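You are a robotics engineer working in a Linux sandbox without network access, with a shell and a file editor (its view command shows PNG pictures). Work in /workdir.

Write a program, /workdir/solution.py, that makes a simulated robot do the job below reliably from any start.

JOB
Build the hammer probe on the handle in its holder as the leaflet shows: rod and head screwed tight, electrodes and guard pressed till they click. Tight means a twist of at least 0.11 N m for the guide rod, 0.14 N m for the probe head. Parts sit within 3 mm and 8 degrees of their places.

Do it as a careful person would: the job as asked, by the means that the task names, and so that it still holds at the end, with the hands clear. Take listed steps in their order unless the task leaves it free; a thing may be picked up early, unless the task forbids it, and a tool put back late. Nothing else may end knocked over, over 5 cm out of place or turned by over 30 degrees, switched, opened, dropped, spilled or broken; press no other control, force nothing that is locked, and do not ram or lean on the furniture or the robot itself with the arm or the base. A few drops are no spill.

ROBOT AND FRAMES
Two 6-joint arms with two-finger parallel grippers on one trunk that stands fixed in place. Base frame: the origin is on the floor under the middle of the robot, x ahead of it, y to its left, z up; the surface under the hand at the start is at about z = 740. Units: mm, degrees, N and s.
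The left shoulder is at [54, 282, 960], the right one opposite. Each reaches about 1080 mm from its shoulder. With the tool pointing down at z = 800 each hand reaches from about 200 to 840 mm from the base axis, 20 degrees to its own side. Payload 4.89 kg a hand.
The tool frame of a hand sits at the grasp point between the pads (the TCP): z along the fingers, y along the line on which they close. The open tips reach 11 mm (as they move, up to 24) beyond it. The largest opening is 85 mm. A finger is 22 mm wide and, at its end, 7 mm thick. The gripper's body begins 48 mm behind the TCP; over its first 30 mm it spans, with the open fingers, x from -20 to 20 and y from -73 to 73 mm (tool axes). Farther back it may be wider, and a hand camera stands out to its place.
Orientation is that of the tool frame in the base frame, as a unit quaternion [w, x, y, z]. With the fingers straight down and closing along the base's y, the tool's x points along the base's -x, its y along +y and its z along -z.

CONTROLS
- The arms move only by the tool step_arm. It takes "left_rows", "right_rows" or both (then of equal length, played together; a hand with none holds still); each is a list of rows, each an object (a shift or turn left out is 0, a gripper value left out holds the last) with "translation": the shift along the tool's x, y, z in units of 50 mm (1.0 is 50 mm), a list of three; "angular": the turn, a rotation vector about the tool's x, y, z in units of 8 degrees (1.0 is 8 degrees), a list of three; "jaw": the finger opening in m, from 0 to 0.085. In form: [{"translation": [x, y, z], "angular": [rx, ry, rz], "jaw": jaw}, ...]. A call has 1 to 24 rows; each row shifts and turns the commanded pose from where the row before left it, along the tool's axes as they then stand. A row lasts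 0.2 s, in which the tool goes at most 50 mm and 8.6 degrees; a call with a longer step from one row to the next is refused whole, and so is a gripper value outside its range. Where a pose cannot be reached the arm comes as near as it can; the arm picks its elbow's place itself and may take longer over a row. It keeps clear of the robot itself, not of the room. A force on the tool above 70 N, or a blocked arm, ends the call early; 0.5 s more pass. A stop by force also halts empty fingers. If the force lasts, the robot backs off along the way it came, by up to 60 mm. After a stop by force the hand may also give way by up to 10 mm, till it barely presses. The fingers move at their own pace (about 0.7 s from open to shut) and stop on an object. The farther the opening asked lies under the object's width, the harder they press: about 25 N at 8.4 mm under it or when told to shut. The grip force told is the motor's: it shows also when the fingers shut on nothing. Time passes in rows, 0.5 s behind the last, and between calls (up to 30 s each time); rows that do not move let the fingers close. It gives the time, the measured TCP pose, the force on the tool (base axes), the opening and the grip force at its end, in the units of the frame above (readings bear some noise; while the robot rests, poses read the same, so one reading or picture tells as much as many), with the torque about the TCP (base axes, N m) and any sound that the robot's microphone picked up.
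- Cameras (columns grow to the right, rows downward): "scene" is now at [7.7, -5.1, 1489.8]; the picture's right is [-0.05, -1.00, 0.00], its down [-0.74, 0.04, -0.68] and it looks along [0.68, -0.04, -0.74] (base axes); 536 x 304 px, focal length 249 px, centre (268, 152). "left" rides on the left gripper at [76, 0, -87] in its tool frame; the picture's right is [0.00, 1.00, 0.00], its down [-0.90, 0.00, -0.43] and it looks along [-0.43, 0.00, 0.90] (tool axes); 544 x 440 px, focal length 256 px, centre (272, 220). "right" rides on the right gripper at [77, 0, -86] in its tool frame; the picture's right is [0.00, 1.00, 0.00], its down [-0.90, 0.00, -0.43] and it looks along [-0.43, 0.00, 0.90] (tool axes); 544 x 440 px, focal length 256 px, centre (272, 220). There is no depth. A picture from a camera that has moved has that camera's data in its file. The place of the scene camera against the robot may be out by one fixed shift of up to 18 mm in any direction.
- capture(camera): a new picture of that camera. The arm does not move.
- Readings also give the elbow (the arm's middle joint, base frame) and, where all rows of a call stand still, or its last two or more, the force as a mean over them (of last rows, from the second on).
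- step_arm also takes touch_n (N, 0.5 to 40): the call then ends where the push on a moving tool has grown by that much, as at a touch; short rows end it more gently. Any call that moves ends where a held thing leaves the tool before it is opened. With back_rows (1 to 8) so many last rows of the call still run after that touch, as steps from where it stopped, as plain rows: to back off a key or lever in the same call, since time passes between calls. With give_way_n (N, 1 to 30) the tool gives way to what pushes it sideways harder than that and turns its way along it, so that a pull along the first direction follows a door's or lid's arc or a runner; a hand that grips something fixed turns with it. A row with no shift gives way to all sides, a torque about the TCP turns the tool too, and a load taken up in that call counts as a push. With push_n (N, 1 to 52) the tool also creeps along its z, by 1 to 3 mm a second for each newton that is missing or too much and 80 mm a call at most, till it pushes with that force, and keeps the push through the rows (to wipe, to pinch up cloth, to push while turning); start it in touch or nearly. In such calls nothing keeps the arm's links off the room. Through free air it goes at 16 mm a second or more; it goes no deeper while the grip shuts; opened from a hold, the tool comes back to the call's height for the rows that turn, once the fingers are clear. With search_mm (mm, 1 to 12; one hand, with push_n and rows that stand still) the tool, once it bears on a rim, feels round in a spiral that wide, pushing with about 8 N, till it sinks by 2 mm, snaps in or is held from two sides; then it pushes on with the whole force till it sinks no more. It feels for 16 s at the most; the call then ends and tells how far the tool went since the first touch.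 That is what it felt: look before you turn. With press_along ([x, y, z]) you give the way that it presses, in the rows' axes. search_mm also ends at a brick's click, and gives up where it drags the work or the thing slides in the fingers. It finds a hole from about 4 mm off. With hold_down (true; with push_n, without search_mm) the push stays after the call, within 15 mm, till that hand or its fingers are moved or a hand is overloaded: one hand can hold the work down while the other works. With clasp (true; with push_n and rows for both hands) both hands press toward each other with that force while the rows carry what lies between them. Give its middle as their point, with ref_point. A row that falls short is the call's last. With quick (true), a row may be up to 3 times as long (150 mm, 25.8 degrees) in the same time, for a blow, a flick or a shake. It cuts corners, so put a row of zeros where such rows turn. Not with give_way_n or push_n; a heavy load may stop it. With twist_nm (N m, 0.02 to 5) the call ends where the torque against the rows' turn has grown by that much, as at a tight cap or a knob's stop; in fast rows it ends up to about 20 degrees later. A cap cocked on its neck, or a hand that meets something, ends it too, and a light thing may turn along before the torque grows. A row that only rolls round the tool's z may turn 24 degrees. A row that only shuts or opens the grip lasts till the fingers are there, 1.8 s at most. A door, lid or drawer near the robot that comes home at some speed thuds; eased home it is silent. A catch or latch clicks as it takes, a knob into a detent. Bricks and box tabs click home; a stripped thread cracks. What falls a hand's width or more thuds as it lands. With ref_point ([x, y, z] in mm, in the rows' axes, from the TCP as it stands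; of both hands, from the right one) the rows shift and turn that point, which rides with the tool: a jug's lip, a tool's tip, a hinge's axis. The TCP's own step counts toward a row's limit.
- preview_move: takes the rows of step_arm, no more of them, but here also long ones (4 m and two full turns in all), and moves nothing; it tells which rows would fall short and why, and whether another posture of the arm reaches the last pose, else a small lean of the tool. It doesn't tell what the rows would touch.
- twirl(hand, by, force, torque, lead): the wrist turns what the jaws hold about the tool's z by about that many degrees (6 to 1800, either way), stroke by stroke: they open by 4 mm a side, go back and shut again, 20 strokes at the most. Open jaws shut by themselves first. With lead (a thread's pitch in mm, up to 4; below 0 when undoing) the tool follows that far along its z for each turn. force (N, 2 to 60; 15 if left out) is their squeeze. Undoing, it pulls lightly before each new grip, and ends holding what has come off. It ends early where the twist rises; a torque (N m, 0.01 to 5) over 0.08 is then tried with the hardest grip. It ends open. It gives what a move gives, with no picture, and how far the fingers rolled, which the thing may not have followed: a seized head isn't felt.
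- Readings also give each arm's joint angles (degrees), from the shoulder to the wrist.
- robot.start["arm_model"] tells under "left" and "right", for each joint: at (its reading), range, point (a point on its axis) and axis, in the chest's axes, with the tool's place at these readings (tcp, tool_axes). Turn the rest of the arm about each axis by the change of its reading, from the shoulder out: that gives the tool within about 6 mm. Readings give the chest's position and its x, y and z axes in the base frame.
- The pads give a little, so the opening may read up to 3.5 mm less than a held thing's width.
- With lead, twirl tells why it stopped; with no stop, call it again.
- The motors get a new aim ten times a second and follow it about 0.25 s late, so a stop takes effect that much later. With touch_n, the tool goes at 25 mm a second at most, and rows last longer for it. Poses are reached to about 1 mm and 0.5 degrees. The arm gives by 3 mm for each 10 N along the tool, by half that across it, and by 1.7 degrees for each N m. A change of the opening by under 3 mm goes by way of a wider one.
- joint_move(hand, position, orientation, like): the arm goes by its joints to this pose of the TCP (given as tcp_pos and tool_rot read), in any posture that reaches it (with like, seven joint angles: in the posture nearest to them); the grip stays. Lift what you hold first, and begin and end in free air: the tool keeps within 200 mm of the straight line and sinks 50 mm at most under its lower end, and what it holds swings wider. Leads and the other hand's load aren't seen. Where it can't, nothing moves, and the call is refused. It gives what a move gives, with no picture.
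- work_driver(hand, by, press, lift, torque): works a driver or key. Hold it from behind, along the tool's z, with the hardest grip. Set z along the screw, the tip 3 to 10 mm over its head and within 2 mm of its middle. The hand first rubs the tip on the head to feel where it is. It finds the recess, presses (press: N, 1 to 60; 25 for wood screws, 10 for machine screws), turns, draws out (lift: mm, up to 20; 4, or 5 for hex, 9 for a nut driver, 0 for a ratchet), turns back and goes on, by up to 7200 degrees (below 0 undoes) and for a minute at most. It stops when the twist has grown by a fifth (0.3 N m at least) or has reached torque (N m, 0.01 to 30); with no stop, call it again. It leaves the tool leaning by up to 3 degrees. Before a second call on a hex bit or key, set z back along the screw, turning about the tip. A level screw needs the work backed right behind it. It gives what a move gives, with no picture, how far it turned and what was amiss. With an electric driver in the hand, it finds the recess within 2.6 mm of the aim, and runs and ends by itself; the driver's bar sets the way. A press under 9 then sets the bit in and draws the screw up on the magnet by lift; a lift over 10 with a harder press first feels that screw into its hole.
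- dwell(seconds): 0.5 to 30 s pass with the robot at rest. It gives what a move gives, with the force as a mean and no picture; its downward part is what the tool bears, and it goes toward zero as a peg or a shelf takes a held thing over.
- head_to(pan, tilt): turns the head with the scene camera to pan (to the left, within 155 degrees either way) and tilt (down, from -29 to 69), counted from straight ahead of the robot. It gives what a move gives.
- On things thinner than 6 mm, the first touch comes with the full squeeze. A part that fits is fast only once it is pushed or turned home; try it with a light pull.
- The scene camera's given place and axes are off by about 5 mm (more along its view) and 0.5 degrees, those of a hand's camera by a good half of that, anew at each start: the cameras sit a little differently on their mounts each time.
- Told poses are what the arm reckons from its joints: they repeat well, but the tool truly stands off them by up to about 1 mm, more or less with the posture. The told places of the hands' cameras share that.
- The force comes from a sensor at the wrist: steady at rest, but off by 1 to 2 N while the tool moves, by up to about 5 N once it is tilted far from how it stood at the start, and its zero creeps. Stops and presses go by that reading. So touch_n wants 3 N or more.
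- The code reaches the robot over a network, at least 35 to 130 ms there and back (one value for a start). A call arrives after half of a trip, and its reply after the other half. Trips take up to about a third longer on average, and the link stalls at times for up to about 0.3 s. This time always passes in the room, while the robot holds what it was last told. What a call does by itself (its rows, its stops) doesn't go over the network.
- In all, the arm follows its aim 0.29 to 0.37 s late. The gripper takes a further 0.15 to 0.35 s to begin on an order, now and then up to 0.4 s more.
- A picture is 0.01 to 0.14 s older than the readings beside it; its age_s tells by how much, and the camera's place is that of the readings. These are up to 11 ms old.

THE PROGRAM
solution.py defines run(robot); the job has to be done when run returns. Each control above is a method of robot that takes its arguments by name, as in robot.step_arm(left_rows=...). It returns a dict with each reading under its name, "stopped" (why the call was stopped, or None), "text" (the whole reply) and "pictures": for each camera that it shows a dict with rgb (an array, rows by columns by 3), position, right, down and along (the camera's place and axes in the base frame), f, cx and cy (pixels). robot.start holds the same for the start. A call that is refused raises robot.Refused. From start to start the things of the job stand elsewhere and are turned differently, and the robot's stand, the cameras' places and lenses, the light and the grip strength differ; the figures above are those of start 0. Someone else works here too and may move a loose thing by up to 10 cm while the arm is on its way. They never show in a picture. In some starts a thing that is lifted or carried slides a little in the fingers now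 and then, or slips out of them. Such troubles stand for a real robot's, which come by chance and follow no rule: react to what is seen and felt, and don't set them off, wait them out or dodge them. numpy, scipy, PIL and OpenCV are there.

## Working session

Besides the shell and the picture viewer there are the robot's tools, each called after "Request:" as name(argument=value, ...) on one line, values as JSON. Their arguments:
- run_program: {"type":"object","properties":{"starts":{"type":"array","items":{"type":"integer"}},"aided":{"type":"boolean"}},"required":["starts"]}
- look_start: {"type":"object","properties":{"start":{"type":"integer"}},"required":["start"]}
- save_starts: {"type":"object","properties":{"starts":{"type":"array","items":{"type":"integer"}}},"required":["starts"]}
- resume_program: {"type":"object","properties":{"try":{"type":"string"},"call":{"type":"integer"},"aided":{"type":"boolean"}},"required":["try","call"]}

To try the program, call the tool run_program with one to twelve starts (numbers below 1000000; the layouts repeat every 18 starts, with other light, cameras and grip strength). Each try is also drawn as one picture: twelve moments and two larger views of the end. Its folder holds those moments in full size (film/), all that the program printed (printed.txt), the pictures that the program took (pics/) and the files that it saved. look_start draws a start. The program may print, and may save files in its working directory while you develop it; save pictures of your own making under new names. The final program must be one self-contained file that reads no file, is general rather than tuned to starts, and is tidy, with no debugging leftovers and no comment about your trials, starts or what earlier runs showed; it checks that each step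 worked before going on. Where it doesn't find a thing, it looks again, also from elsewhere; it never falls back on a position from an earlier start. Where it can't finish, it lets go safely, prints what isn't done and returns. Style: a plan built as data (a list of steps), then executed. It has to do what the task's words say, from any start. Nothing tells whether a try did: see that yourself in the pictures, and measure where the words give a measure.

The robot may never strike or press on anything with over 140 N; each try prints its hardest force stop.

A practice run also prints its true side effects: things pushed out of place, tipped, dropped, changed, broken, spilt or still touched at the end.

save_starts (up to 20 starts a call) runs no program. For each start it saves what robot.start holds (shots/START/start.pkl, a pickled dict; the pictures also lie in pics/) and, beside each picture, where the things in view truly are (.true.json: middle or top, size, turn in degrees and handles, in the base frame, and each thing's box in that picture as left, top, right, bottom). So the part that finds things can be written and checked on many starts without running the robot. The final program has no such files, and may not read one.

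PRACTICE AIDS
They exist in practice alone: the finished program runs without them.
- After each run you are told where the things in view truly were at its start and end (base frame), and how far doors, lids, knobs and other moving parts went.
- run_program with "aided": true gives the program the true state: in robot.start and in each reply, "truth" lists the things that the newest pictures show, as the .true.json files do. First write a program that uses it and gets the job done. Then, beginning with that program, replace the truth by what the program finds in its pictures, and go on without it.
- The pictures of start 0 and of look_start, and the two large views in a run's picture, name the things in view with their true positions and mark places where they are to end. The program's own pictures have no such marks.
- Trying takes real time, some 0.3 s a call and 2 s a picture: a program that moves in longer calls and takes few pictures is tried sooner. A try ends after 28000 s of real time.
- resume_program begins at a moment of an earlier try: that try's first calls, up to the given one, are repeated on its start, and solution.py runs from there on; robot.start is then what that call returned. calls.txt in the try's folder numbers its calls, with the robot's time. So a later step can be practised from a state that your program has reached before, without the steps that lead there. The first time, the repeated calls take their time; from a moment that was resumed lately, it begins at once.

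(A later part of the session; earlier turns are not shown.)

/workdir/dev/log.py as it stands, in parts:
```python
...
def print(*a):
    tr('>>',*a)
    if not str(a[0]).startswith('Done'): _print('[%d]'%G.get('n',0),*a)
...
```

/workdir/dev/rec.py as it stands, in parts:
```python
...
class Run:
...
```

```bash
cd /workdir && cat src/60_grip.py src/80_plan.py
```

```text
# --------------------------------------------------------------------------------- handling things

BACK, LIFT = 75, 80  # how far before a grasp the hand lines up, and how high it lifts
SHOVE = 70  # how far a part is pushed to make room for the hand
LEANS = (0, *(sign * lean for lean in (12, 24, 36, 48, 60, 75, 90, 105, 120, 135, 156) for sign in (1, -1)), 180)


@dataclass(eq=False)
class Grasp:
    """A way for an arm to hold a shape, but for its spin about the shape's axis."""
    arm: Arm
    shape: Shape
    height: float   # of the point on the shape's axis that lies between the pads
    depth: float    # of that point behind the finger tips
    width: float
    lean: float = 0    # of the tool against the axis; at 0 it comes from the top
    offset: float = 0  # of the point from the pads' middle
    play: float = 9    # between the shape and each open finger

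    @property
    def opening(self):
        return self.width + 2 * self.play

    @property
    def hold(self):
        """The tool's pose in the shape's frame."""
        return shift(self.height * Z) @ pointing(0, self.lean) @ shift((-self.offset, 0, self.depth - tip(self.width)))

    @property
    def load(self):
        return Body(self.shape, inv(self.hold))

    def fits(self, tool, solids, without, others):
        """Whether the open hand can come to this pose among the solids, and shut there among those without the shape."""
        way = np.array([tool @ shift(-back * Z) for back in (0, 8, 20, 40)])
        return (self.arm.fits(way[:1], self.width, without, SNUG, others) and self.arm.fits(way, self.opening, solids, SNUG, others)
                and self.arm.fits(tool @ shift(-BACK * Z), self.opening, solids, TRAVEL_MARGIN, others))

    def approach(self, tool):
        self.arm.set_gap(self.opening)
        self.arm.travel(tool @ shift(-BACK * Z))

    def advance(self, tool):
        self.arm.grasp = self
        self.arm.line(tool @ shift(-40 * Z))
        if self.arm.line(tool, 5, touch_n=7, rest=1):
            raise Failed(f'the {self.arm.name} hand met something on its way to the {self.shape.name}')
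        self.arm.tare()

    def shut(self, squeeze=None):
        self.arm.set_gap(self.width - (squeeze or self.shape.squeeze))
        if not -3 < self.arm.gap - self.width < 2.5:
            raise Failed(f'the {self.arm.name} hand did not get hold of the {self.shape.name}')


def grasps(arm, shape, leans=LEANS):
    """All ways to hold the shape, each with a penalty for being less firm than the best."""
    for rank, grip in enumerate(shape.grips):
        for lean, play in itertools.product(leans, (9, 4)):
            for offset in np.sign(lean) * np.array((0, 6, 8) if lean % 90 else (0,)):
                penalty = 10 * rank + 0.4 * abs(lean) + 10 * bool(lean % 90) + 2 * abs(offset) + 4 * (9 - play)
                yield Grasp(arm, shape, *grip, lean, offset, play), penalty


def choose_pick(cell, part, uses):
    """The best grasp and tool pose to pick the part up with, for the first of the uses that any is good for.
    Both are None if no hand can get at it."""
    solids, without = cell.solids(), cell.solids([part])
    choices = []
    for arm in cell.arms:
        for grasp, penalty in grasps(arm, part.shape):
            tools = part.pose @ SPINS @ grasp.hold
            postures, reached = arm.solve(tools)
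            tilts = angle(tools[:, :3, 2], -Z)
            costs = penalty + 0.6 * tilts + 0.3 * arm.effort(postures) + 12 * (arm is not cell.nearest(part.middle))
            costs += cell.random.uniform(0, 8 * cell.setbacks, len(costs))
            choices += [(costs[k], grasp, tools[k]) for k in np.flatnonzero(reached & (tilts < 80))]
    choices.sort(key=lambda choice: choice[0])
    others = {arm: cell.other(arm).parked_balls() for arm in cell.arms}

    @cache
    def fits(index):
        _, grasp, tool = choices[index]
        lifted = np.array([shift(up * Z) @ tool for up in (15, 35, LIFT)])
        return (grasp.fits(tool, solids, without, others[grasp.arm]) and grasp.arm.fits(lifted, grasp.width, without, SNUG)
                and grasp.arm.fits(lifted[-1], grasp.width, without, TRAVEL_MARGIN, others[grasp.arm], grasp.load))

    for use in map(cache, uses):
        for index, (_, grasp, tool) in enumerate(choices):
            if fits(index) and use(grasp):
                return grasp, tool
    return None, None


def take(cell, grasp, tool, part, views):
    """Shut the hand on the part, watching that it is still there."""
    arm, hold = grasp.arm, inv(part.pose) @ tool
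    for move in (grasp.approach, grasp.advance):
        move(part.pose @ hold)
        views = [*views, cell.look(arm)]
        confirm(part, views)
    miss = (inv(arm.pose) @ part.pose @ hold)[:3, 3]
    grasp.shut()
    arm.load = Body(part.shape, shift(miss * (X + Z)) @ inv(hold))


def shoves(cell, part):
    """The level ways, best first, along which the part can slide to a place with more room."""
    solids, balls, found = cell.solids([part], grow=0), part.balls(), []
    things = Solids(cell.things([part]))
    for way in SHOVE * SPINS[:, :3, 0]:
        room = [(solids.distance(balls[:, :3] + share * way + Z) - balls[:, 3]).min() for share in np.linspace(0, 1, 12)]
        end = part.middle + way
        if min(room) > min(room[0], 1) - 1 and (np.abs(apply(inv(cell.board), end) - BOARD[0]) < np.subtract(BOARD[1], 20))[:2].all():
            gain = min(norm((end - cell.probe.at(0))[:2]), 150) + min((things.distance(balls[:, :3] + way) - balls[:, 3]).min(), 50)
            found.append((gain + cell.random.uniform(0, 8 * cell.setbacks), way))
    return [way for _, way in sorted(found, key=lambda pair: -pair[0])]


def shove(cell, part):
    """Push the part to a place with more room, with the tips of the shut fingers. Tells whether there was a way to."""
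    solids, without, own = cell.solids(), cell.solids([part]), Solids(part.solids(4))
    tips = gripper_balls(0)[gripper_balls(0)[:, 2] > 0]
    for way, arm in itertools.product(shoves(cell, part), sorted(cell.arms, key=lambda each: each is not cell.nearest(part.middle))):
        others = cell.other(arm).parked_balls()
        for stance in STANCES[np.argsort(-np.abs(STANCES[:, 2, 2]), kind='stable')]:
            low = (apply(stance, tips[:, :3])[:, 2] - tips[:, 3]).min()
            tool = shift((part.middle - tip(0) * stance[:3, 2]) * (X + Y) + (cell.floor(part.middle) + 2 - low) * Z) @ stance
            while (own.distance(apply(tool, tips[:, :3])) < tips[:, 3]).any():
                tool = shift(-3 * unit(way)) @ tool
            end = shift(way + 7 * unit(way)) @ tool
            if (arm.fits(blend(tool, end, 6), 0, without, SNUG, others)
                    and arm.fits(blend(end, shift(LIFT * Z) @ end, 3), 0, without, SNUG)
                    and arm.fits(blend(tool @ shift(-BACK * Z), tool, 6), 0, solids, SNUG)
                    and arm.fits(np.array([tool @ shift(-BACK * Z), shift(LIFT * Z) @ end]), 0, solids, TRAVEL_MARGIN)):
                cell.other(arm).park()
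                arm.set_gap(0)
                arm.travel(tool @ shift(-BACK * Z))
                if not arm.line(tool, 5, touch_n=7):
                    arm.line(end, 4, touch_n=10)
                arm.line(shift(-3 * unit(way)) @ arm.pose)
                arm.line(shift(LIFT * Z) @ arm.pose)
                return True
    return False


def make_room(cell, part):
    """Free a part that no hand can get at: push it into the open, or else put a loose neighbour elsewhere."""
    if shove(cell, part):
        return
    gaps = {body: Solids(body.solids()).distance(part.balls()[:, :3]).min() for body in cell.loose if body is not part}
    for neighbour in sorted(gaps, key=gaps.get):
        if gaps[neighbour] < 60 and (arm := pick(cell, neighbour, [partial(stands, cell)])):
            return set_down(cell, arm)


def pick(cell, part, uses):
    """Pick the part up, for one of the uses or else any way. Gives the arm that has it, or None if no hand can get at it."""
    views = inspect(cell, part)
    grasp, tool = choose_pick(cell, part, [*uses, lambda grasp: True])
    if grasp is None:
        return None
    arm = grasp.arm
    cell.other(arm).park()
    take(cell, grasp, tool, part, views)
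    cell.loose.remove(part)
    arm.line(shift(15 * Z) @ arm.pose, 5)
    arm.line(shift((LIFT - 15) * Z) @ arm.pose)
    return arm


def let_go(arm, way):
    """Open the hand and draw it away."""
    opening, arm.grasp, arm.load = arm.grasp.opening, None, None
    arm.set_gap(opening)
    arm.line(shift(way) @ arm.pose, 12)


def setting(cell, grasp, load, tilts):
    """A tool pose in which the load rests on a free spot of the board, at the first of the tilts that has one."""
    arm, solids, others = grasp.arm, cell.solids(), cell.other(grasp.arm).parked_balls()
    spots = apply(cell.board, np.array([(x, y, 0) for x in range(-150, 1, 25) for y in range(-250, 251, 25)]))
    things = Solids(cell.things())
    costs = norm(spots - cell.board[:3, 3] + 130 * X, axis=1) / 6 - np.minimum(things.distance(spots + 10 * Z), 80)
    lean = np.degrees(np.arctan2(-load.axis[0], -load.axis[2]))
    for tilt, spot in itertools.product(tilts, spots[np.argsort(costs)[:12]]):
        stance = pointing(0, lean - np.copysign(tilt, lean))
        rest = Body(load.shape, stance @ load.pose)
        tools = shift(spot) @ SPINS @ shift(-rest.middle * (X + Y) - rest.lowest * Z) @ stance
        efforts = cell.random.random(len(tools)) if tilt else arm.effort(arm.solve(tools)[0])
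        for tool in tools[np.argsort(efforts)] if stance[2, 2] < -0.2 else ():
            if (grasp.fits(tool, solids, solids, others) and arm.fits(tool, grasp.width, things, SNUG, load=load)
                    and arm.fits(shift(LIFT * Z) @ tool, grasp.width, solids, TRAVEL_MARGIN, others, load)):
                return tool
    return None


def stands(cell, grasp):
    """Whether a part that is held this way can be set down upright."""
    return grasp.shape.stands and abs(grasp.lean) < 70 and setting(cell, grasp, grasp.load, [0]) is not None


def set_down(cell, arm):
    """Put the load on a free spot of the board: upright if that can be done, or else any way."""
    shape = arm.load.shape
    tool = setting(cell, arm.grasp, arm.load, (0, shape.lying, 180, 55)[not shape.stands:])
    if tool is None:
        raise Failed(f'there is no place for the {shape.name}')
    cell.other(arm).park()
    arm.travel(shift(LIFT * Z) @ tool)
    arm.line(shift(14 * Z) @ tool)
    arm.line(shift(-2 * Z) @ tool, 2, touch_n=4)
    cell.loose.append(arm.held)
    let_go(arm, -BACK * tool[:3, 2])


def meeting(cell, giving, load, wanted):
    """Tool poses for the giver and the taker, and the taker's grasp, to pass the load from hand to hand."""
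    giver, taker = giving.arm, cell.other(giving.arm)
    taking, solids = Grasp(taker, load.shape, *load.shape.grips[0]), cell.solids()
    if max(taking.width, taking.height - giving.height) < 25 or not wanted(taking):
        return None
    places = [cell.board[:3, 3] * (1, 0, 1) + place for place in ((-80, 0, 170), (-130, 0, 210), (-190, 0, 260))]
    for place, tilt, heading in itertools.product(places, (45, 65, 30), (90, 125, 55)):
        frame = shift(place) @ turn(heading * taker.side * Z) @ turn(tilt * Y) @ shift(-load.shape.height / 2 * Z)
        gives, takes = frame @ SPINS[::2] @ inv(load.pose), frame @ SPINS[::2] @ taking.hold
        for give in sorted(gives, key=lambda tool: tool[2, 2]):
            away = np.array([give @ shift(-back * Z) for back in (0, 15, 40, BACK)])
            if (giver.fits(away, giving.opening, solids, TRAVEL_MARGIN)
                    and giver.fits(give, giving.width, solids, TRAVEL_MARGIN, load=load)):
                postures = giver.solve(away)[0]
                others = np.vstack([*giver.balls(postures, giving.opening), *giver.balls(postures[:1], giving.width)])
                for k in np.argsort(taker.effort(taker.solve(takes)[0])):
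                    if taking.fits(takes[k], solids, solids, others):
                        return give, inv(give) @ takes[k], taking
    return None


def hand_over(cell, giver, give, relative, taking):
    """Pass the load to the other hand, which takes it from the top."""
    taker, hold = taking.arm, inv(giver.load.pose) @ relative
    taker.park()
    giver.travel(give)
    taking.approach(giver.held.pose @ hold)
    views = [cell.look(giver), cell.look(taker)]
    giver.sight_load(views)
    take(cell, taking, giver.held.pose @ hold, giver.held, views)
    let_go(giver, -BACK * give[:3, 2])
    giver.park()
    return taker


# ---------------------------------------------------------------------------------------- the plan

ATTEMPTS = 10  # at each step
COCKED = ((15, 3), (35, 3), (35, 8))  # tilts at which a part may hang on the probe, and how deep
PLAN = (
    Step('screw the guide rod into the handle', ROD, screw, 78, 77, 68, twist=0.11, collar=(25, 7.4, 22)),
    Step('slide the first buffer onto the rod', BUFFER, slide, 202, 91, 91),
    Step('slide the weight onto the rod', WEIGHT, slide, 202, 103, 103),
    Step('slide the second buffer onto the rod', BUFFER, slide, 202, 165, 165),
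    Step('screw the probe head onto the rod', HEAD, screw, 202, 196, 190, twist=0.14),
    Step('press the first electrode into the head', ELECTRODE, press, 219, 210, 210, side=12.5),
    Step('press the second electrode into the head', ELECTRODE, press, 219, 210, 210, side=-12.5),
    Step('press the guard onto the head', GUARD, press, 255, 206, 206, hang=18),
)


def examine(cell, step):
    """Look at the probe. Gives the step's part as it sits there, or None if it is not there, and the views."""
    cell.pending = step.room(cell)
    target = step.place(cell, step.seat + step.shape.height / 2)[:3, 3]
    views = cell.observe(cell.nearest(target), target, ((200, (35, 60)), (200, (45, 75))), without=[cell.probe, cell.pending])
    sight_probe(cell, [view.behind(Body(step.shape, step.place(cell)).balls()) for view in views])
    poses = [step.place(cell, height) for height in np.arange(step.seat, step.entry + 1, 4)]
    if not step.side:
        poses += [step.place(cell, step.entry - depth) @ spin @ turn(tilt * X) for spin in SPINS[::3] for tilt, depth in COCKED]
    if step.hang:
        poses += [step.place(cell, step.seat + up) @ spin @ shift(-step.hang * out * Y) @ turn(tilt * X)
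                  for spin, up, out, tilt in itertools.product(SPINS, (0, 12), (0.7, 1.1), (0, 15))]

    def plausible(body):
        foot = apply(inv(step.place(cell)), body.at(0))
        shown = step.shape.colour == 'steel' or min(coloured(body, [view]) for view in views) > 0.25
        return shown and foot[2] > -4 - step.hang / 3 and norm(foot[:2]) < 7 + step.shape.radius / 3 + step.hang

    part, merit = best_fit([Body(step.shape, pose @ spin) for pose in poses for spin in step.shape.spins], views, 2, plausible)
    cell.pending = part if merit > SEEN else None
    return cell.pending, views


def is_done(cell, step, part):
    return (part is not None and (cell.fast or step.fasten is slide)
            and norm(part.at(0) - step.place(cell)[:3, 3]) < 2.7 and angle(part.axis, cell.probe.axis) < 6)


def carry_out(cell, step, shapes):
    """Do one step, or what a setback has left of it, and see that it is done."""
    part, views = examine(cell, step) if cell.pending else (None, [])
    if not is_done(cell, step, part):
        cell.fast = False
        if not cell.carrier() and all(body.shape is not step.shape for body in cell.loose or ()):
            survey(cell, shapes[bool(part):])
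        if part:
            take_up(cell, step, part, views)
        else:
            bring_on(cell, fetch(cell, step), step)
        part, _ = examine(cell, step)
        if not is_done(cell, step, part):
            raise Failed(f'the {step.shape.name} is not fast in its place')
    pose = cell.probe.pose
    if step.shape is HEAD:  # the probe's x is to point at the far socket, which is filled first
        pose = pose @ turn(rotvec_of(inv(pose) @ part.pose) * Z)
        pose = pose @ turn(180 * Z * (pose[0, 0] < 0))
    cell.probe = Body(joined((cell.probe.shape, 0, 0), (step.shape, step.side, step.seat)), pose)
    cell.pending, cell.fast = None, False


def stand_back(cell):
    """Free the hands from whatever they are at, and take them out of the way. The handle is let go last."""
    for arm in sorted(cell.arms, key=lambda each: (bool(each.grasp) and each.grasp.shape is HANDLE, bool(each.load))):
        if arm.load and not arm.line(shift(8 * Z) @ arm.pose, 2, touch_n=12):
            near = norm((arm.held.middle - cell.probe.at(0))[:2]) < 40
            clear = cell.probe.at(cell.probe.shape.height + HOVER if near else LIFT)[2]
            arm.line(shift(max(clear - arm.held.lowest, 0) * Z) @ arm.pose, 8)
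            continue
        if arm.grasp:
            let_go(arm, -BACK * arm.pose[:3, 2])
        arm.park()


def clear_hands(cell, keep=None):
    """Stand back, and put down what is still held unless it has the shape to keep."""
    stand_back(cell)
    arm = cell.carrier()
    if arm and arm.load.shape is not keep:
        set_down(cell, arm)
        arm.park()


def recover(cell, step):
    """After a setback a part that is not in a hand may be anywhere, on the probe too.
    After every other setback a held part is put down, to be taken anew."""
    clear_hands(cell, keep=step.shape if cell.setbacks % 2 else None)
    if not cell.carrier():
        cell.loose, cell.pending = None, step.room(cell) if cell.calibrated else None


def run(robot):
    cell = Cell(robot)
    steps = list(PLAN)
    while steps and cell.setbacks < ATTEMPTS:
        try:
            if cell.setbacks:
                recover(cell, steps[0])
            carry_out(cell, steps[0], [step.shape for step in steps])
            print('Done:', steps.pop(0).text)
            cell.setbacks = 0
        except (Failed, robot.Refused) as trouble:
            print(f'Setback ({steps[0].text}): {trouble}')
            cell.setbacks += 1
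    for _ in range(3):
        try:
            clear_hands(cell)
            break
        except (Failed, robot.Refused) as trouble:
            print(f'Setback (clear the hands): {trouble}')
    for step in steps:
        print('Not done:', step.text)
```

```bash
cd /workdir && cat src/70_mount.py
```

```text
# ------------------------------------------------------------------------------ mounting the parts

HOVER = 30       # how far over the probe's top a part is brought
PITCH = 1.5      # of both threads
ROLL_END = 160   # how far the wrist rolls either way
TIGHT, TIGHT_ENOUGH = 0.15, 0.09  # the torque over the least one that is aimed at, and that will do if the pads slip
RETRIES = ((0, 0), (0, 0), (1.5, 0), (-1.5, 0), (0, 1.5), (0, -1.5))  # where a part is tried, off its aim


@dataclass(frozen=True)
class Step:
    """One step of the leaflet. Heights are those of the part's foot over the handle's foot."""
    text: str
    shape: Shape
    fasten: Callable
    entry: float        # where it would meet a rim, if it were off its place
    start: float        # where it comes to rest before it is fastened
    seat: float         # where it ends
    side: float = 0     # how far it sits beside the probe's axis
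    twist: float = 0    # the least torque to screw it to
    collar: tuple = ()  # a thicker grip for that torque
    hang: float = 0     # how far beside its place it may hang, if it falls onto the probe

    def place(self, cell, height=None):
        return cell.probe.pose @ shift((self.side, 0, self.seat if height is None else height))

    def height_of(self, cell, body):
        return apply(inv(cell.probe.pose), body.at(0))[2]

    def room(self, cell):
        """The room that the part may take up on the probe, before it is in its place."""
        top = self.entry + self.shape.height
        return Body(Shape('room', top, ((self.side, self.seat, top, self.shape.radius + self.hang, 0),)), cell.probe.pose)


def descent(cell, step, load, spin, low):
    """Tool poses along the way on which the load is lowered onto the probe, down to that height."""
    heights = np.linspace(low, cell.probe.shape.height + HOVER, 5)
    return np.array([step.place(cell, height) @ spin @ inv(load.pose) for height in heights])


def mounting(cell, step, grasp, load, spins=SPINS, margin=SNUG):
    """The spin about its axis at which the load can be brought onto the probe, and the height at which
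    the hand has to let go of it. None, if it cannot be mounted as it is held."""
    arm, solids, others = grasp.arm, cell.solids([cell.pending], grow=0), cell.other(grasp.arm).parked_balls()
    if angle(load.axis, -Z) > (9 if step.twist else 115):
        return None
    postures, reached = arm.solve(step.place(cell) @ spins @ inv(load.pose))
    costs = np.abs(postures[:, 5] - ROLL_END) if step.twist else arm.effort(postures)
    lows = np.arange(step.seat, step.entry - 15, 6) if step.fasten is slide else [step.seat]
    for low, spin in itertools.product(lows, spins[reached][np.argsort(costs[reached])]):
        tools = descent(cell, step, load, spin, low - 2 * (step.fasten is slide))
        if all(arm.fits(tools, gap, solids, margin, others) for gap in (grasp.width, grasp.opening)):
            return spin, low
    return None


def mounts(cell, step, grasp):
    return mounting(cell, step, grasp, grasp.load) is not None


def fetch(cell, step):
    """Get the part into a hand that can mount it. If it cannot be picked up that way, it is set down
    upright in between, passed from hand to hand, or else laid where it can be got at better."""
    direct = partial(mounts, cell, step)

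    def passes(grasp):
        return abs(grasp.lean) >= 90 and meeting(cell, grasp, grasp.load, direct) is not None

    for _ in range(4):
        arm = cell.carrier()
        if arm is None:
            parts = sorted((part for part in cell.loose if part.shape is step.shape),
                           key=lambda part: norm(part.middle - cell.probe.at(0)))
            if not parts:
                raise Failed(f'the {step.shape.name} is nowhere to be seen')
            part = parts[cell.setbacks // 2 % len(parts)]
            arm = pick(cell, part, (direct, partial(stands, cell), passes))
            if arm is None:
                make_room(cell, part)
                raise Failed(f'there was no room to get at the {step.shape.name}')
        if mounting(cell, step, arm.grasp, arm.load):
            return arm
        if not stands(cell, arm.grasp) and (plan := meeting(cell, arm.grasp, arm.load, direct)):
            hand_over(cell, arm, *plan)
        else:
            set_down(cell, arm)
    raise Failed(f'the {step.shape.name} cannot be held the right way')


def sight_probe(cell, views):
    """Correct the pose of the probe, which can rock and turn in its holder."""
    views = [view.behind(cell.holder.balls()) for view in views]
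    probe, score = refine(cell.probe, views, (2, 2, 0.7, 1, 1, 3), (7, 5, 3, 2, 2), frame=cell.probe.pose)
    if score < 0.15:
        raise Failed('the probe is not to be seen in its holder')
    cell.probe = probe


def watch(cell, arm, target, way):
    """Bring the other hand's camera to look at the target from the side that the arm's own camera judges
    least well, clear of the arm on its way."""
    other, own = cell.other(arm), (apply(arm.pose, CAMERA) - target) * (X + Y)
    unlike = [target + sign * unit(own) + 0.4 * Z for sign in (1, -1)]
    swept = arm.balls(arm.solve(way)[0], arm.gap).reshape(-1, 4)
    for distance, apart in ((190, 60), (230, 60), (200, 35), (270, 20), (330, 20)):
        pose = cell.viewpoint(other, target, distance, (55, 85), unlike, apart, [cell.probe], swept)
        if pose is not None:
            return other.travel(pose)


def hold_handle(cell, arm, step):
    """Let the other hand hold the handle, out of the way of the arm as it turns the part."""
    holder, solids, without = cell.other(arm), cell.solids(), cell.solids([cell.probe])
    postures = arm.solve(step.place(cell) @ SPINS[::2] @ inv(arm.load.pose))[0]
    others = arm.balls(postures, arm.grasp.opening).reshape(-1, 4)
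    choices = []
    for lean, play in itertools.product((50, 42, 58, 35, -50), (11, 5)):
        grasp = Grasp(holder, HANDLE, *HANDLE.grips[0], lean, play=play)
        tools = cell.probe.pose @ SPINS @ grasp.hold
        costs = angle(tools[:, :3, 2] * (X + Y), (0.15, -holder.side, 0)) + abs(lean - 50) + 4 * (11 - play)
        choices += [(cost + cell.random.uniform(0, 10 * cell.setbacks), grasp, tool) for cost, tool in zip(costs, tools)]
    for _, grasp, tool in sorted(choices, key=lambda choice: choice[0]):
        if grasp.fits(tool, solids, without, others):
            grasp.approach(tool)
            grasp.advance(tool)
            return grasp.shut()
    raise Failed('there is no room to hold the handle')


def bring_on(cell, arm, step):
    """Put the held part onto the probe, aiming by both hands' cameras, and fasten it."""
    spin, low = mounting(cell, step, arm.grasp, arm.load)
    other, hover = cell.other(arm), cell.probe.shape.height + HOVER

    def tool(height, miss=(0, 0)):
        return step.place(cell, height) @ shift((*miss, 0)) @ spin @ inv(arm.load.pose)

    other.park()
    arm.travel(tool(hover))
    if step.twist:
        hold_handle(cell, arm, step)
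    for miss in RETRIES:
        if not step.twist:
            watch(cell, arm, step.place(cell, step.entry)[:3, 3], descent(cell, step, arm.load, spin, step.entry + 6))
        for height in (hover, step.entry + 14):
            arm.line(tool(height), 8, rest=1)
            views = [cell.look(each) for each in cell.arms]
            arm.sight_load([view.behind(cell.probe.balls()) for view in views])
            sight_probe(cell, [view.behind(arm.held.balls()) for view in views])
            _, low = mounting(cell, step, arm.grasp, arm.load, spin[None], -0.5) or (None, None)
            if low is None:
                raise Failed(f'the {step.shape.name} has shifted in the hand')
        if not step.twist:
            other.park()
        arm.line(tool(step.entry + 6, miss), 3, rest=2)
        arm.tare()
        goal = max(low, step.start) - 1.5
        if not arm.line(tool(max(goal, step.entry - 20), miss), 2, touch_n=4) and goal < step.entry - 20:
            arm.line(tool(goal, miss), 4, touch_n=5)
        if step.height_of(cell, arm.held) < min(step.entry - 3.5, goal + 12) or step.entry - step.start < 3:
            if step.fasten(cell, arm, step):
                return
        arm.line(shift((hover - step.height_of(cell, arm.held)) * cell.probe.axis) @ arm.pose, 6)
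    raise Failed(f'the {step.shape.name} does not go on')


def take_up(cell, step, part, views):
    """Take hold of a part that was left on the probe unfinished, and fasten it."""
    grasp, tool = choose_pick(cell, part, [partial(mounts, cell, step)])
    if grasp is None:
        raise Failed(f'neither hand can get at the {step.shape.name}')
    arm = grasp.arm
    cell.other(arm).park()
    take(cell, grasp, tool, part, views)
    cell.pending = None
    if step.twist:
        hold_handle(cell, arm, step)
    foot = apply(inv(step.place(cell, step.start)), part.at(0))
    if step.fasten is slide or max(norm(foot[:2]), foot[2]) > 4 or not step.fasten(cell, arm, step):
        raise Failed(f'the {step.shape.name} has to be put on anew')


def holds(cell, arm):
    """Pull lightly at the part, and tell whether it is fast."""
    for _ in range(5):
        arm.line(shift(1.5 * cell.probe.axis) @ arm.pose, 1, rest=4)
        if (arm.idle - arm.reading('ft_force')) @ cell.probe.axis > 3.3:
            return True
    return False


def slide(cell, arm, step):
    """Let a part that is threaded on the rod slide home."""
    let_go(arm, (cell.probe.shape.height + HOVER - step.height_of(cell, arm.held)) * cell.probe.axis)
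    return True


def press(cell, arm, step):
    """Press a part home till it clicks. Tells whether it is fast."""
    for push in (4, 7, 11):
        if not cell.fast:
            arm.line(shift(-(2 + 0.6 * push) * cell.probe.axis) @ arm.pose, 1, touch_n=push)
    if not cell.fast and not holds(cell, arm):
        return False
    cell.fast = True
    let_go(arm, (step.shape.height + 10) * cell.probe.axis)
    return True


def swing(cell, arm, body, degrees, **options):
    """Turn the hand about the axis of the body between its pads, the way that tightens."""
    middle = apply(arm.pose, body.at(arm.grasp.height))
    turns = np.linspace(0, -degrees, 2 + int(abs(degrees) / 8))
    return arm.follow(np.array([about(middle, each * cell.probe.axis) @ arm.pose for each in turns]), **options)


def roll(arm, end, step=24, lead=0, **options):
    """Roll the wrist to that angle by so many degrees a row, following a thread of that lead."""
    degrees = arm.posture[5] - end
    count = int(abs(degrees) / step) + 1
    row = {'angular': [0, 0, degrees / count / 8], 'translation': [0, 0, lead * degrees / count / 360 / 50]}
    return arm.play([row] * count, **options)


def screw(cell, arm, step):
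    """Start the thread and run the part down it, then tighten it. Tells whether the thread took."""
    if step.collar or step.height_of(cell, arm.held) > step.seat + 2:
        stroke = arm.posture[5] + ROLL_END
        swing(cell, arm, arm.load, stroke, push_n=4, twist_nm=0.12)
        part = arm.held
        if not holds(cell, arm):
            swing(cell, arm, arm.load, arm.posture[5] + ROLL_END - stroke)
            return False
        arm.load = None
        run_down(cell, arm, step, part)
    arm.load = None
    tighten(cell, arm, step)
    cell.fast = True
    let_go(cell.other(arm), -BACK * cell.other(arm).pose[:3, 2])
    return True


def run_down(cell, arm, step, part):
    """Centre the hand on the part, and turn it stroke by stroke until it meets its seat."""
    grasp = arm.grasp
    arm.set_gap(grasp.opening)
    upright = turn(np.degrees(np.cross(cell.probe.axis, arm.pose[:3, 2]))) @ arm.pose
    arm.line(shift(part.at(grasp.height) - apply(upright, grasp.load.at(grasp.height))) @ upright, 3)
    turns = (step.height_of(cell, part) - step.seat) / PITCH + 2.5
    for _ in range(int(turns * 180 / ROLL_END)):
        arm.set_gap(grasp.opening)
        roll(arm, ROLL_END)
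        grasp.shut()
        if roll(arm, -ROLL_END, 13.5, PITCH, twist_nm=0.1):
            return


def twist(cell, arm, step):
    """The torque in the thread that the arm turns. A sensor's zero drifts as a leaning hand swings,
    so the torque on a collar is read at the hand that holds the handle."""
    gauge, sign = (cell.other(arm), -1) if step.collar else (arm, 1)
    arm.play([{}] * 3)
    lever = gauge.pose[:3, 3] - apply(gauge.pose, gauge.grasp.load.at(gauge.grasp.height))
    return sign * (gauge.reading('ft_torque') + np.cross(lever / 1000, gauge.reading('ft_force'))) @ cell.probe.axis


def tighten(cell, arm, step):
    """Turn the part in small steps, by its collar if it has one, until the torque is well over the step's least."""
    grasp, span = arm.grasp, 100
    if step.collar:
        let_go(arm, (step.shape.height - grasp.height + 40) * cell.probe.axis)
        cell.pending = Body(step.shape, step.place(cell))
        grasp, tool, span = choose_tightening(cell, arm, step)
        grasp.approach(tool)
        grasp.advance(tool)
    turned, torques = 0, [0, 0, 0]
    for stroke in range(6):
        arm.set_gap(grasp.opening)
        if step.collar:
            swing(cell, arm, grasp.load, -turned)
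        else:
            roll(arm, max(arm.posture[5], span - ROLL_END))
        zero, turned, tight = np.mean([twist(cell, arm, step) for _ in range(4)]), 0, False
        grasp.shut()
        while turned < span and not tight:
            more = 2 if max(torques[-3:]) > 0.12 or not turned else 4 if max(torques[-3:]) > 0.06 else 8
            swing(cell, arm, grasp.load, more)
            turned += more
            torques.append(twist(cell, arm, step) - zero)
            tight = max(np.mean(torques[-3:]), torques[-1] - 0.12) > step.twist + TIGHT
        if tight or stroke and np.sort(torques)[-3:].mean() > step.twist + TIGHT_ENOUGH:
            return let_go(arm, -BACK * arm.pose[:3, 2])
    raise Failed(f'the {step.shape.name} does not get tight')


def choose_tightening(cell, arm, step):
    """A grasp on the collar from the side, with the tool's pose and how far it can swing from there."""
    solids, without, others = cell.solids(grow=0), cell.solids([cell.pending], grow=0), cell.other(arm).present_balls()
    best = 0, None, None
    for lean in (50, 42, 58, 35):
        grasp = Grasp(arm, step.shape, *step.collar, lean)
        tools = cell.pending.pose @ SPINS @ grasp.hold
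        free = [grasp.fits(tool, solids, without, others) for tool in tools]
        for k, tool in enumerate(tools):
            span = 15 * (len(list(itertools.takewhile(bool, (free[k - n] for n in range(7))))) - 1)
            if span > best[0]:
                best = span, grasp, tool
        if best[0] >= 60:
            break
    if best[0] < 15:
        raise Failed(f'there is no room to tighten the {step.shape.name}')
    return best[1], best[2], best[0] - 6
```

```bash
cd /workdir && grep -n "^3[01][0-9] " runs/034_start132/trace.txt | cut -c1-260; cat > dev/q.py <<'E'
from rec import *
R=Run('034',132)
for n in (310,311,312,313,314):
    k,c,a,o=R.by[n]
    print(n,{kk:v for kk,v in a.items() if 'rows' not in kk}); print(o['text'][:1200]); print()
print(R.start['arm_model']['left'])
E
dev/py dev/q.py
```

```text
412:300 615    l 5 {'touch_n': 12}  p [697.6, 82.5, 1034.1] F [0.3, 0.0, -1.3] Tz 0.02 oF [0.1, -0.3, 0.7] 0.0 gap 34.9 21.2 
413:301 616    l 1   p [698.1, 82.6, 1033.9] F [-0.1, -0.6, -1.7] Tz 0.1 oF [0.1, 0.0, 0.9] -0.01 gap 34.9 21.5 
414:301 616 ===== slide the weight onto the rod
415:302 618    l 4   p [696.7, 80.9, 1026.9] F [0.1, 0.0, -0.9] Tz 0.02 oF [-0.2, -0.3, 0.0] -0.01 gap 34.9 21.6 
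416:302 618 watch 
417:303 622    r 15   p [690.0, -22.8, 1048.3] F [-1.7, -2.1, -1.8] Tz -0.19 oF [-0.3, 0.4, -1.2] -0.02 gap 39.9 0.1 
418:304 623    l 2   p [696.8, 80.3, 1026.0] F [0.1, 0.1, -0.7] Tz 0.02 oF [-1.6, -2.0, -2.4] -0.17 gap 34.9 21.5 
419:306 623 refine sight_load slide weight [305, 306] score 0.44 moved [0.8, 0.1, 0.1] 0.1 err[-0.4, 0.5, -0.1] tilt 1/179 yaw -0/135.0
420:306 623 refine sight_load slide weight [305, 306] score 0.28 moved [0.1, 0.2, -0.5] 0.8 err[-2.5, 0.5, -0.7] tilt 5/179 yaw -0/135.0
421:306 623 refine sight_load slide weight [305, 306] score 0.31 moved [0.1, -0.4, -0.1] 1.4 err[0.4, -0.0, -0.3] tilt 5/179 yaw -0/135.0
422:306 623 refine sight_load slide weight [305, 306] score 0.22 moved [-1.1, -0.4, -0.3] 1.4 err[3.7, -0.0, -0.5] tilt 2/179 yaw -0/135.0
423:306 623 refine sight_load slide weight [305, 306] score 0.18 moved [-1.9, 0.0, -0.6] 2.8 err[9.0, 0.4, -0.7] tilt 3/179 yaw -0/135.0
424:306 623 refine sight_probe probe [305, 306] score 0.50 moved [0.2, -0.1, -0.0] 0.5 err[-1.2, -1.3, 0.3] tilt 1/0 yaw -0/-89.0
425:307 625    l 3   p [696.6, 81.8, 1010.7] F [-0.1, 0.2, -0.4] Tz 0.01 oF [-1.7, -2.0, -2.7] -0.19 gap 34.9 21.2 
426:309 625 refine sight_load slide weight [308, 309] score 0.49 moved [-0.2, 0.2, -0.0] 0.1 err[-0.8, 1.2, 0.5] tilt 1/179 yaw -0/135.0
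427:309 625 refine sight_load slide weight [308, 309] score 0.27 moved [-0.4, 0.1, -0.5] 0.8 err[-2.5, 1.1, 0.1] tilt 5/179 yaw -0/135.0
428:309 625 refine sight_load slide weight [308, 309] score 0.32 moved [-0.9, -0.3, -0.3] 1.5 err[-0.0, 0.6, 0.3] tilt 4/179 yaw -0/135.0
429:309 625 refine sight_load slide weight [308, 309] score 0.28 moved [-1.3, -0.3, -0.2] 1.2 err[4.1, 0.6, 0.4] tilt 1/179 yaw -0/135.0
430:309 625 refine sight_load slide weight [308, 309] score 0.23 moved [-2.9, 0.0, -0.3] 0.1 err[8.5, 1.0, 0.4] tilt 1/179 yaw -0/135.0
431:309 625 refine sight_probe probe [308, 309] score 0.52 moved [0.0, 0.0, -0.1] 0.0 err[-1.2, -1.3, 0.2] tilt 1/0 yaw -0/-89.0
432:310 629    r 15   p [479.7, -378.7, 1031.1] F [0.5, 0.2, 0.5] Tz -0.01 oF [0.0, 0.1, -0.4] 0.04 gap 39.9 0.0 
433:311 631    l 5   p [696.9, 81.9, 1002.4] F [0.1, 0.0, -0.5] Tz 0.05 oF [-0.1, 0.3, 0.7] -0.01 gap 34.9 21.7 
434:312 635    l 14 {'touch_n': 4}  p [697.5, 81.3, 975.9] F [-0.3, 0.2, -0.7] Tz 0.0 oF [-0.1, 0.0, 0.5] 0.0 gap 34.9 21.3 
435:313 639    l 16 {'touch_n': 5}  p [697.6, 80.2, 934.5] F [0.4, -0.3, -1.8] Tz 0.05 oF [-0.7, 0.0, 0.0] 0.01 gap 34.9 26.9 stopped in row 16 (left hand): the arm was blocked (forearm 
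436:313 639 >> Setback (slide the weight onto the rod): the left arm was stopped: stopped in row 16 (left hand): the arm was blocked (forearm on something outside); the commanded pose is now the measured one
437:313 639 stand_back 
438:314 641    l 5 {'touch_n': 12}  p [698.0, 80.0, 941.8] F [0.5, -0.6, -1.4] Tz 0.08 oF [-0.5, 0.0, 0.6] 0.01 gap 34.9 26.5 
439:315 644    l 11   p [698.4, 79.9, 1027.5] F [-0.5, 0.1, -1.3] Tz 0.01 oF [-0.2, -0.4, 0.6] 0.01 gap 34.9 26.8 
440:315 644 set_down 
441:316 647    l 11   p [781.1, 137.4, 1011.1] F [1.8, 0.6, -1.8] Tz -0.02 oF [0.2, 0.2, 1.0] 0.01 gap 34.9 27.1 
442:317 651    l 13   p [702.9, 217.0, 859.9] F [0.2, -0.1, -3.4] Tz -0.01 oF [-0.2, -0.1, 0.2] -0.01 gap 34.9 26.9 
443:318 652    l 5   p [702.1, 218.1, 794.3] F [-0.2, 0.8, -3.8] Tz -0.02 oF [-0.3, -0.4, 0.7] 0.0 gap 34.9 26.6 
444:319 655    l 9 {'touch_n': 4}  p [702.6, 217.5, 780.1] F [0.2, 0.2, -2.3] Tz 0.0 oF [0.2, -0.2, 0.7] 0.0 gap 34.9 26.6 stopped in row 9 (left hand): the force on the tool changed 
445:319 655 let_go 
310 {}
t: 629.2
left_tcp_pos: [696.5, 81.7, 1010.8]
left_tool_rot: [0.712, -0.003, 0.702, -0.005]
left_ft_force: [0.0, 0.1, -0.4]
left_ft_torque: [-0.01, 0.6, 0.04]
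left_finger_gap: 34.9
left_grip_force: 21.7
left_joint angles: [25.6, 47.1, 0.0, 103.6, 241.5, 115.4, 0.3]
left_elbow: [337.9, 279.1, 1249.1]
right_tcp_pos: [479.7, -378.7, 1031.1]
right_tool_rot: [-0.003, -0.001, 1.0, 0.001]
right_ft_force: [0.5, 0.2, 0.5]
right_ft_torque: [-0.03, 0.09, -0.01]
right_finger_gap: 39.9
right_grip_force: 0.0
right_joint angles: [-12.9, -10.4, 0.0, 115.9, 105.2, 90.0, -13.0]
right_elbow: [-13.0, -395.9, 1378.0]
right joints allow a turn about the tool's z of: [180.0, -160.0]
chest position: [0.2, 0.2, 959.9]
chest axes: [[1.0, 0.0, -0.0001], [0.0, 1.0, 0.0], [0.0001, 0.0, 1.0]]
head pan, tilt: [0.7, 47.6]

311 {}
t: 631.0
left_tcp_pos: [696.9, 81.9, 1002.4]
left_tool_rot: [0.711, -0.009, 0.703, -0.005]
left_ft_force: [0.1, 0.0, -0.5]
left_mean force: [0.08, 0.05, -0.64]
left_ft_torque: [0.0, 0.59, 0.05]
left_finger_gap: 34.9
left_grip_force: 21.7
left_joint angles: [25.8, 48.1, 0.0, 103.2, 242.0, 116.1, 0.8]
left_elbow: [342.1, 276.0, 1244.2]
right_tcp_pos: [479.8, -378.6, 1031.0]
right_tool_rot: [-0.003, -0.001, 1.0, 0.001]
right_ft_force: [-0.1, 0.3, 0.7]
right_mean force: [0.05, 0.13, 0.88]
right_ft_torque: [-0.04, -0.01, -0.01]
right_finger_gap: 39.9
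right_grip_force: 0.1
right_joint angles: [-12.9, -10.4, 0.0, 115.8, 105.2, 90.0, -13.0]
right_elbow: [-13.0, -395.9, 1378.0]
left joints allow a turn about the tool's z of: [170.0, -170.0]
chest position: [0.2, 0.2, 959.9]
chest axes: [[1.0, 0.0, -0.0001], [0.0, 1.0, 0.0], [0.0001, 0.0, 1.0]]
head pan, tilt: [0.7, 47.6]

312 {'touch_n': 4}
t: 634.6
left_tcp_pos: [697.5, 81.3, 975.9]
left_tool_rot: [0.71, -0.006, 0.704, -0.007]
left_ft_force: [-0.3, 0.2, -0.7]
left_ft_torque: [-0.01, 0.55, 0.0]
left_finger_gap: 34.9
left_grip_force: 21.3
left_joint angles: [25.6, 51.2, 0.0, 102.7, 244.5, 115.4, 0.9]
left_elbow: [356.2, 270.2, 1226.1]
right_tcp_pos: [479.8, -378.6, 1031.1]
right_tool_rot: [-0.003, -0.001, 1.0, 0.001]
right_ft_force: [-0.1, 0.0, 0.5]
right_ft_torque: [0.01, -0.03, 0.0]
right_finger_gap: 39.9
right_grip_force: 0.1
right_joint angles: [-12.9, -10.4, 0.0, 115.8, 105.2, 90.0, -13.0]
right_elbow: [-13.0, -395.9, 1378.0]
left joints allow a turn about the tool's z of: [170.0, -170.0]
chest position: [0.2, 0.2, 959.9]
chest axes: [[1.0, 0.0, -0.0001], [0.0, 1.0, 0.0], [0.0001, 0.0, 1.0]]
head pan, tilt: [0.7, 47.6]

313 {'touch_n': 5}
t: 639.4
left_tcp_pos: [697.6, 80.2, 934.5]
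left_tool_rot: [0.715, -0.008, 0.699, -0.009]
left_ft_force: [0.4, -0.3, -1.8]
left_ft_torque: [0.01, 0.42, 0.05]
left_finger_gap: 34.9
left_grip_force: 26.9
left_joint angles: [25.8, 57.0, 0.0, 100.5, 248.9, 115.7, 0.7]
left_elbow: [377.9, 258.9, 1191.0]
right_tcp_pos: [479.8, -378.6, 1031.1]
right_tool_rot: [-0.003, -0.001, 1.0, 0.001]
right_ft_force: [-0.7, 0.0, 0.0]
right_ft_torque: [-0.01, -0.09, 0.01]
right_finger_gap: 39.9
right_grip_force: 0.0
right_joint angles: [-12.9, -10.4, 0.0, 115.8, 105.2, 90.0, -13.0]
right_elbow: [-13.0, -395.9, 1378.0]
left joints allow a turn about the tool's z of: [170.0, -170.0]
the left forearm leant on something, up to 77 N
chest position: [0.2, 0.2, 959.9]
chest axes: [[1.0, 0.0, -0.0001], [0.0, 1.0, 0.0], [0.0001, 0.0, 1.0]]
head pan, tilt: [0.7, 47.6]
hardest press of base, trunk or arm so far: 75 N
stops so far: 1
stopped in row 16 (left hand): the arm was blocked (forearm on something outside); the commanded pose is now the measured one

314 {'touch_n': 12}
t: 641.2
left_tcp_pos: [698.0, 80.0, 941.8]
left_tool_rot: [0.715, -0.008, 0.699, -0.009]
left_ft_force: [0.5, -0.6, -1.4]
left_ft_torque: [0.0, 0.47, 0.08]
left_finger_gap: 34.9
left_grip_force: 26.5
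left_joint angles: [25.7, 56.1, 0.0, 100.8, 248.4, 115.7, 0.7]
left_elbow: [375.0, 260.0, 1197.0]
right_tcp_pos: [479.8, -378.6, 1031.0]
right_tool_rot: [-0.003, -0.001, 1.0, 0.001]
right_ft_force: [-0.5, 0.0, 0.6]
right_ft_torque: [0.01, -0.07, 0.01]
right_finger_gap: 39.9
right_grip_force: 0.1
right_joint angles: [-12.9, -10.4, 0.0, 115.8, 105.2, 90.0, -13.0]
right_elbow: [-13.0, -395.9, 1378.0]
left joints allow a turn about the tool's z of: [170.0, -170.0]
chest position: [0.2, 0.2, 959.9]
chest axes: [[1.0, 0.0, -0.0001], [0.0, 1.0, 0.0], [0.0001, 0.0, 1.0]]
head pan, tilt: [0.7, 47.6]
hardest press of base, trunk or arm so far: 75 N
stops so far: 1

{'at': [11.78, 3.85, 0.0, 101.48, 105.28, 90.01, 11.74], 'range': [[-170.0, 170.0], [-95.0, 112.0], [0.0, 0.0], [2.0, 164.0], [-66.0, 273.0], [-170.0, 170.0], [-175.0, 175.0]], 'point': [[60.0, 420.0, 0.0], [31.8, 284.9, 0.0], [31.8, 284.9, 0.0], [86.5, 407.3, 424.0], [456.6, 330.2, 320.4], [430.7, 205.8, 320.4], [528.5, 185.5, 220.3]], 'axis': [[0.0, 0.0, -1.0], [0.2041, 0.979, 0.0], [0.0, 0.0, 0.0], [0.2041, 0.979, 0.0], [-0.2041, -0.979, 0.0], [0.979, -0.2041, -0.001], [0.0009, -0.0004, 1.0]], 'slides': [False, False, False, False, False, False, False], 'tcp': [528.4, 185.5, 78.2], 'tool_axes': [[-1.0, 0.0006, 0.0009], [0.0006, 1.0, 0.0004], [-0.0009, 0.0004, -1.0]]}
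```

```bash
cd /workdir && cat dev/data.py | head -60; ls runs/034_start132/film; sed -n 1,80p src/20_vision.py
```

```text
import pickle,glob,cv2,numpy as np,sys
sys.path.insert(0,'/workdir/dev')
from sol import *
STARTS=[0,2,3,5,7,8,9,12,13,15,17,29]
class FR: pass
def load(s,run='017'):
    d=pickle.load(open(f'/workdir/runs/{run}_start{s}/shots.pkl','rb'))
    for x in d['shots']: x['pic']['rgb']=cv2.imdecode(x['pic']['rgb'],1)
    return d
def mont(ims,cols,out='/tmp/m.png'):
    h=max(i.shape[0] for i in ims);w=max(i.shape[1] for i in ims)
    W=np.zeros((h*((len(ims)+cols-1)//cols),w*cols,3),np.uint8)
    for k,i in enumerate(ims): W[k//cols*h:k//cols*h+i.shape[0],k%cols*w:k%cols*w+i.shape[1]]=i
    cv2.imwrite(out,W[:,:,::-1])
import types
def cell_of(s):
    st=pickle.load(open(f'/workdir/shots/{s%18}/start.pkl','rb'))
    return Cell(types.SimpleNamespace(start=st))
def view_of(c,x):
    c.readings.update(x['read']); arm=c.arms[x['arm']=='right']
    v=View(x['pic'],arm).behind(np.concatenate([a.present_balls() for a in c.arms])); v.shot=x; v.raw=x['pic']['rgb']; return v
def match(view,model,pose,reach):
    pts,nor=project(view,model,pose)
    return (pts,nor,*(view.edges(view.pixels(apply(pose,pts)),nor,reach) if len(pts) else np.zeros((2,0))))
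def draw(v,body,z=4,half=70,reach=2,model=None,found=False):
    P=inv(v.pose)@body.pose
    pts,nor,off,cl=match(v,model or partial(outline,body.shape),P,reach)
    c=v.pixels(apply(inv(v.pose),body.middle)).round().astype(int); o=c-half
    M=np.float32([[z,0,-o[0]*z+(z-1)/2],[0,z,-o[1]*z+(z-1)/2]])
    im=cv2.warpAffine(v.raw,M,(2*half*z,2*half*z),flags=cv2.INTER_CUBIC)
    for p,n,f,k in zip(v.pixels(apply(P,pts)),nor,off,cl):
        q=(M@[*p,1]).round().astype(int)
        cv2.circle(im,q,1,(0,255,0) if abs(f)<0.8 and k>0.3 else (255,0,255),-1)
    return im
def true_of(x,name):
    return [t for t in x['truth'] if t['name'].split()[-1]==name.split()[-1]]
00_0s.png
01_36s.png
02_107s.png
03_155s.png
04_229s.png
05_319s.png
06_506s.png
07_719s.png
08_862s.png
09_1013s.png
10_1249s.png
11_1429s.png
# ------------------------------------------------------------------------------------------ vision

RAY_STEPS = np.geomspace(0.8, 260, 44)
COMPASS = np.transpose([turn(heading * Z)[:2, 0] for heading in range(0, 360, 45)])
# Ranges of log(red / green), log(green / blue) and log(green / the picture's usual green).
COLOURS = {'red': ((0.62, 9), (-9, 0.4), (-9, 9)),
           'orange': ((0.42, 1.2), (0.35, 9), (-9, 9)),
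           'yellow': ((0, 0.45), (0.58, 9), (-9, 9)),
           'brown': ((0.19, 0.5), (0.05, 0.6), (-1.3, -0.2)),
           'black': ((-9, 0.4), (-9, 0.5), (-9, -0.65))}


@cache
def circles(shape):
    """Points and tangents on all circles of the shape."""
    found = {(x, z, r) for x, low, high, *radii in shape.tubes for z in (low, high) for r in radii if r}
    points, tangents = [], []
    for x, z, r in sorted(found.union(shape.rings)):
        turns = np.linspace(0, 2 * np.pi, int(np.clip(2.5 * r, 10, 56)), endpoint=False)[:, None]
        points.append(x * X + z * Z + r * (np.cos(turns) * X + np.sin(turns) * Y))
        tangents.append(np.cos(turns) * Y - np.sin(turns) * X)
    return np.concatenate(points), np.concatenate(tangents)


def outline(shape, eye):
    """Points and tangents on the shape's edges and flanks that can be seen from the eye."""
    points, tangents = ([part] for part in circles(shape))
    for x, low, high, radius, _ in shape.tubes:
        heading = np.arctan2(eye[1], eye[0] - x)
        spread = np.arccos(radius / max(np.hypot(eye[1], eye[0] - x), radius))
        seen_length = (high - low) * np.sin(np.radians(angle(eye - low * Z, Z)))
        heights = np.linspace(low, high, 2 + int(seen_length / 2.2))[1:-1, None]
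        for side in (heading - spread, heading + spread):
            points.append(x * X + heights * Z + radius * (np.cos(side) * X + np.sin(side) * Y))
            tangents.append(np.ones_like(heights) * Z)
    points, tangents = np.concatenate(points), np.concatenate(tangents)
    steps = RAY_STEPS[RAY_STEPS < shape.height + 2 * shape.radius]
    px, py, pz = (points[:, None] + steps[:, None] * unit(eye - points)[:, None]).astype(np.float32).transpose(2, 0, 1)
    hidden = np.zeros(px.shape, bool)
    for x, low, high, radius, bore in shape.tubes:
        out = (px - x) ** 2 + py ** 2
        hidden |= (pz > low + 0.05) & (pz < high - 0.05) & (out < (radius - 0.15) ** 2) & (out > 1.03 * bore ** 2)
    seen = ~hidden.any(axis=1)
    return points[seen], tangents[seen]


def polygon(corners):
    """Points and tangents on the sides of a polygon, as a model that looks the same to any eye."""
    ends = np.roll(corners, -1, axis=0)
    return lambda eye: (np.concatenate(np.linspace(corners, ends, 30, axis=1)), np.repeat(unit(ends - corners), 30, axis=0))


class View:
    """A picture from the camera of an arm's hand, or with no arm from the scene camera."""

    def __init__(self, picture, arm):
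        self.arm = arm
        self.told = shift(picture['position'])
        self.told[:3, :3] = np.transpose([picture['right'], picture['down'], picture['along']])
        self.focal, self.centre = picture['f'], np.array([picture['cx'], picture['cy']]) - 0.5
        rgb = cv2.GaussianBlur(picture['rgb'].astype(np.float32), (0, 0), 0.6)
        rgb *= 140 / np.median(rgb[:len(rgb) // 2, :, 1])
        self.image = cv2.transform(rgb, np.float32([[0.35, 0.45, 0.2], [1, -1, 0], [0.4, 0.4, -0.8]]))
        self.tones = cv2.transform(np.log((rgb + 6) / 146), np.float32([[1, -1, 0], [0, 1, -1], [0, 1, 0]]))
        slopes = cv2.Sobel(self.image, -1, 1, 0) + 1j * cv2.Sobel(self.image, -1, 0, 1)
        grain = (slopes ** 2).sum(axis=2) / ((np.abs(slopes) ** 2).sum(axis=2) + 2000)
        self.grain = cv2.GaussianBlur(np.dstack([grain.real, grain.imag]), (0, 0), 0.7)  # edges' doubled headings
        self.screens = np.zeros((0, 5))  # the way to each ball that hides things, its width and range

    def behind(self, balls):
        """The same view, without what these balls hide."""
        places = apply(inv(self.pose), balls[:, :3])
        ranges = norm(places, axis=1)
        widths = np.arcsin(np.minimum((balls[:, 3] + 1) / ranges, 1))
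        shown = (ranges > balls[:, 3] + 10) & (np.radians(angle(places, Z)) - widths < 1)
        view = copy.copy(self)
        view.screens = np.vstack([self.screens, np.column_stack([unit(places), np.cos(widths), ranges])[shown]])
        return view

    @property
```

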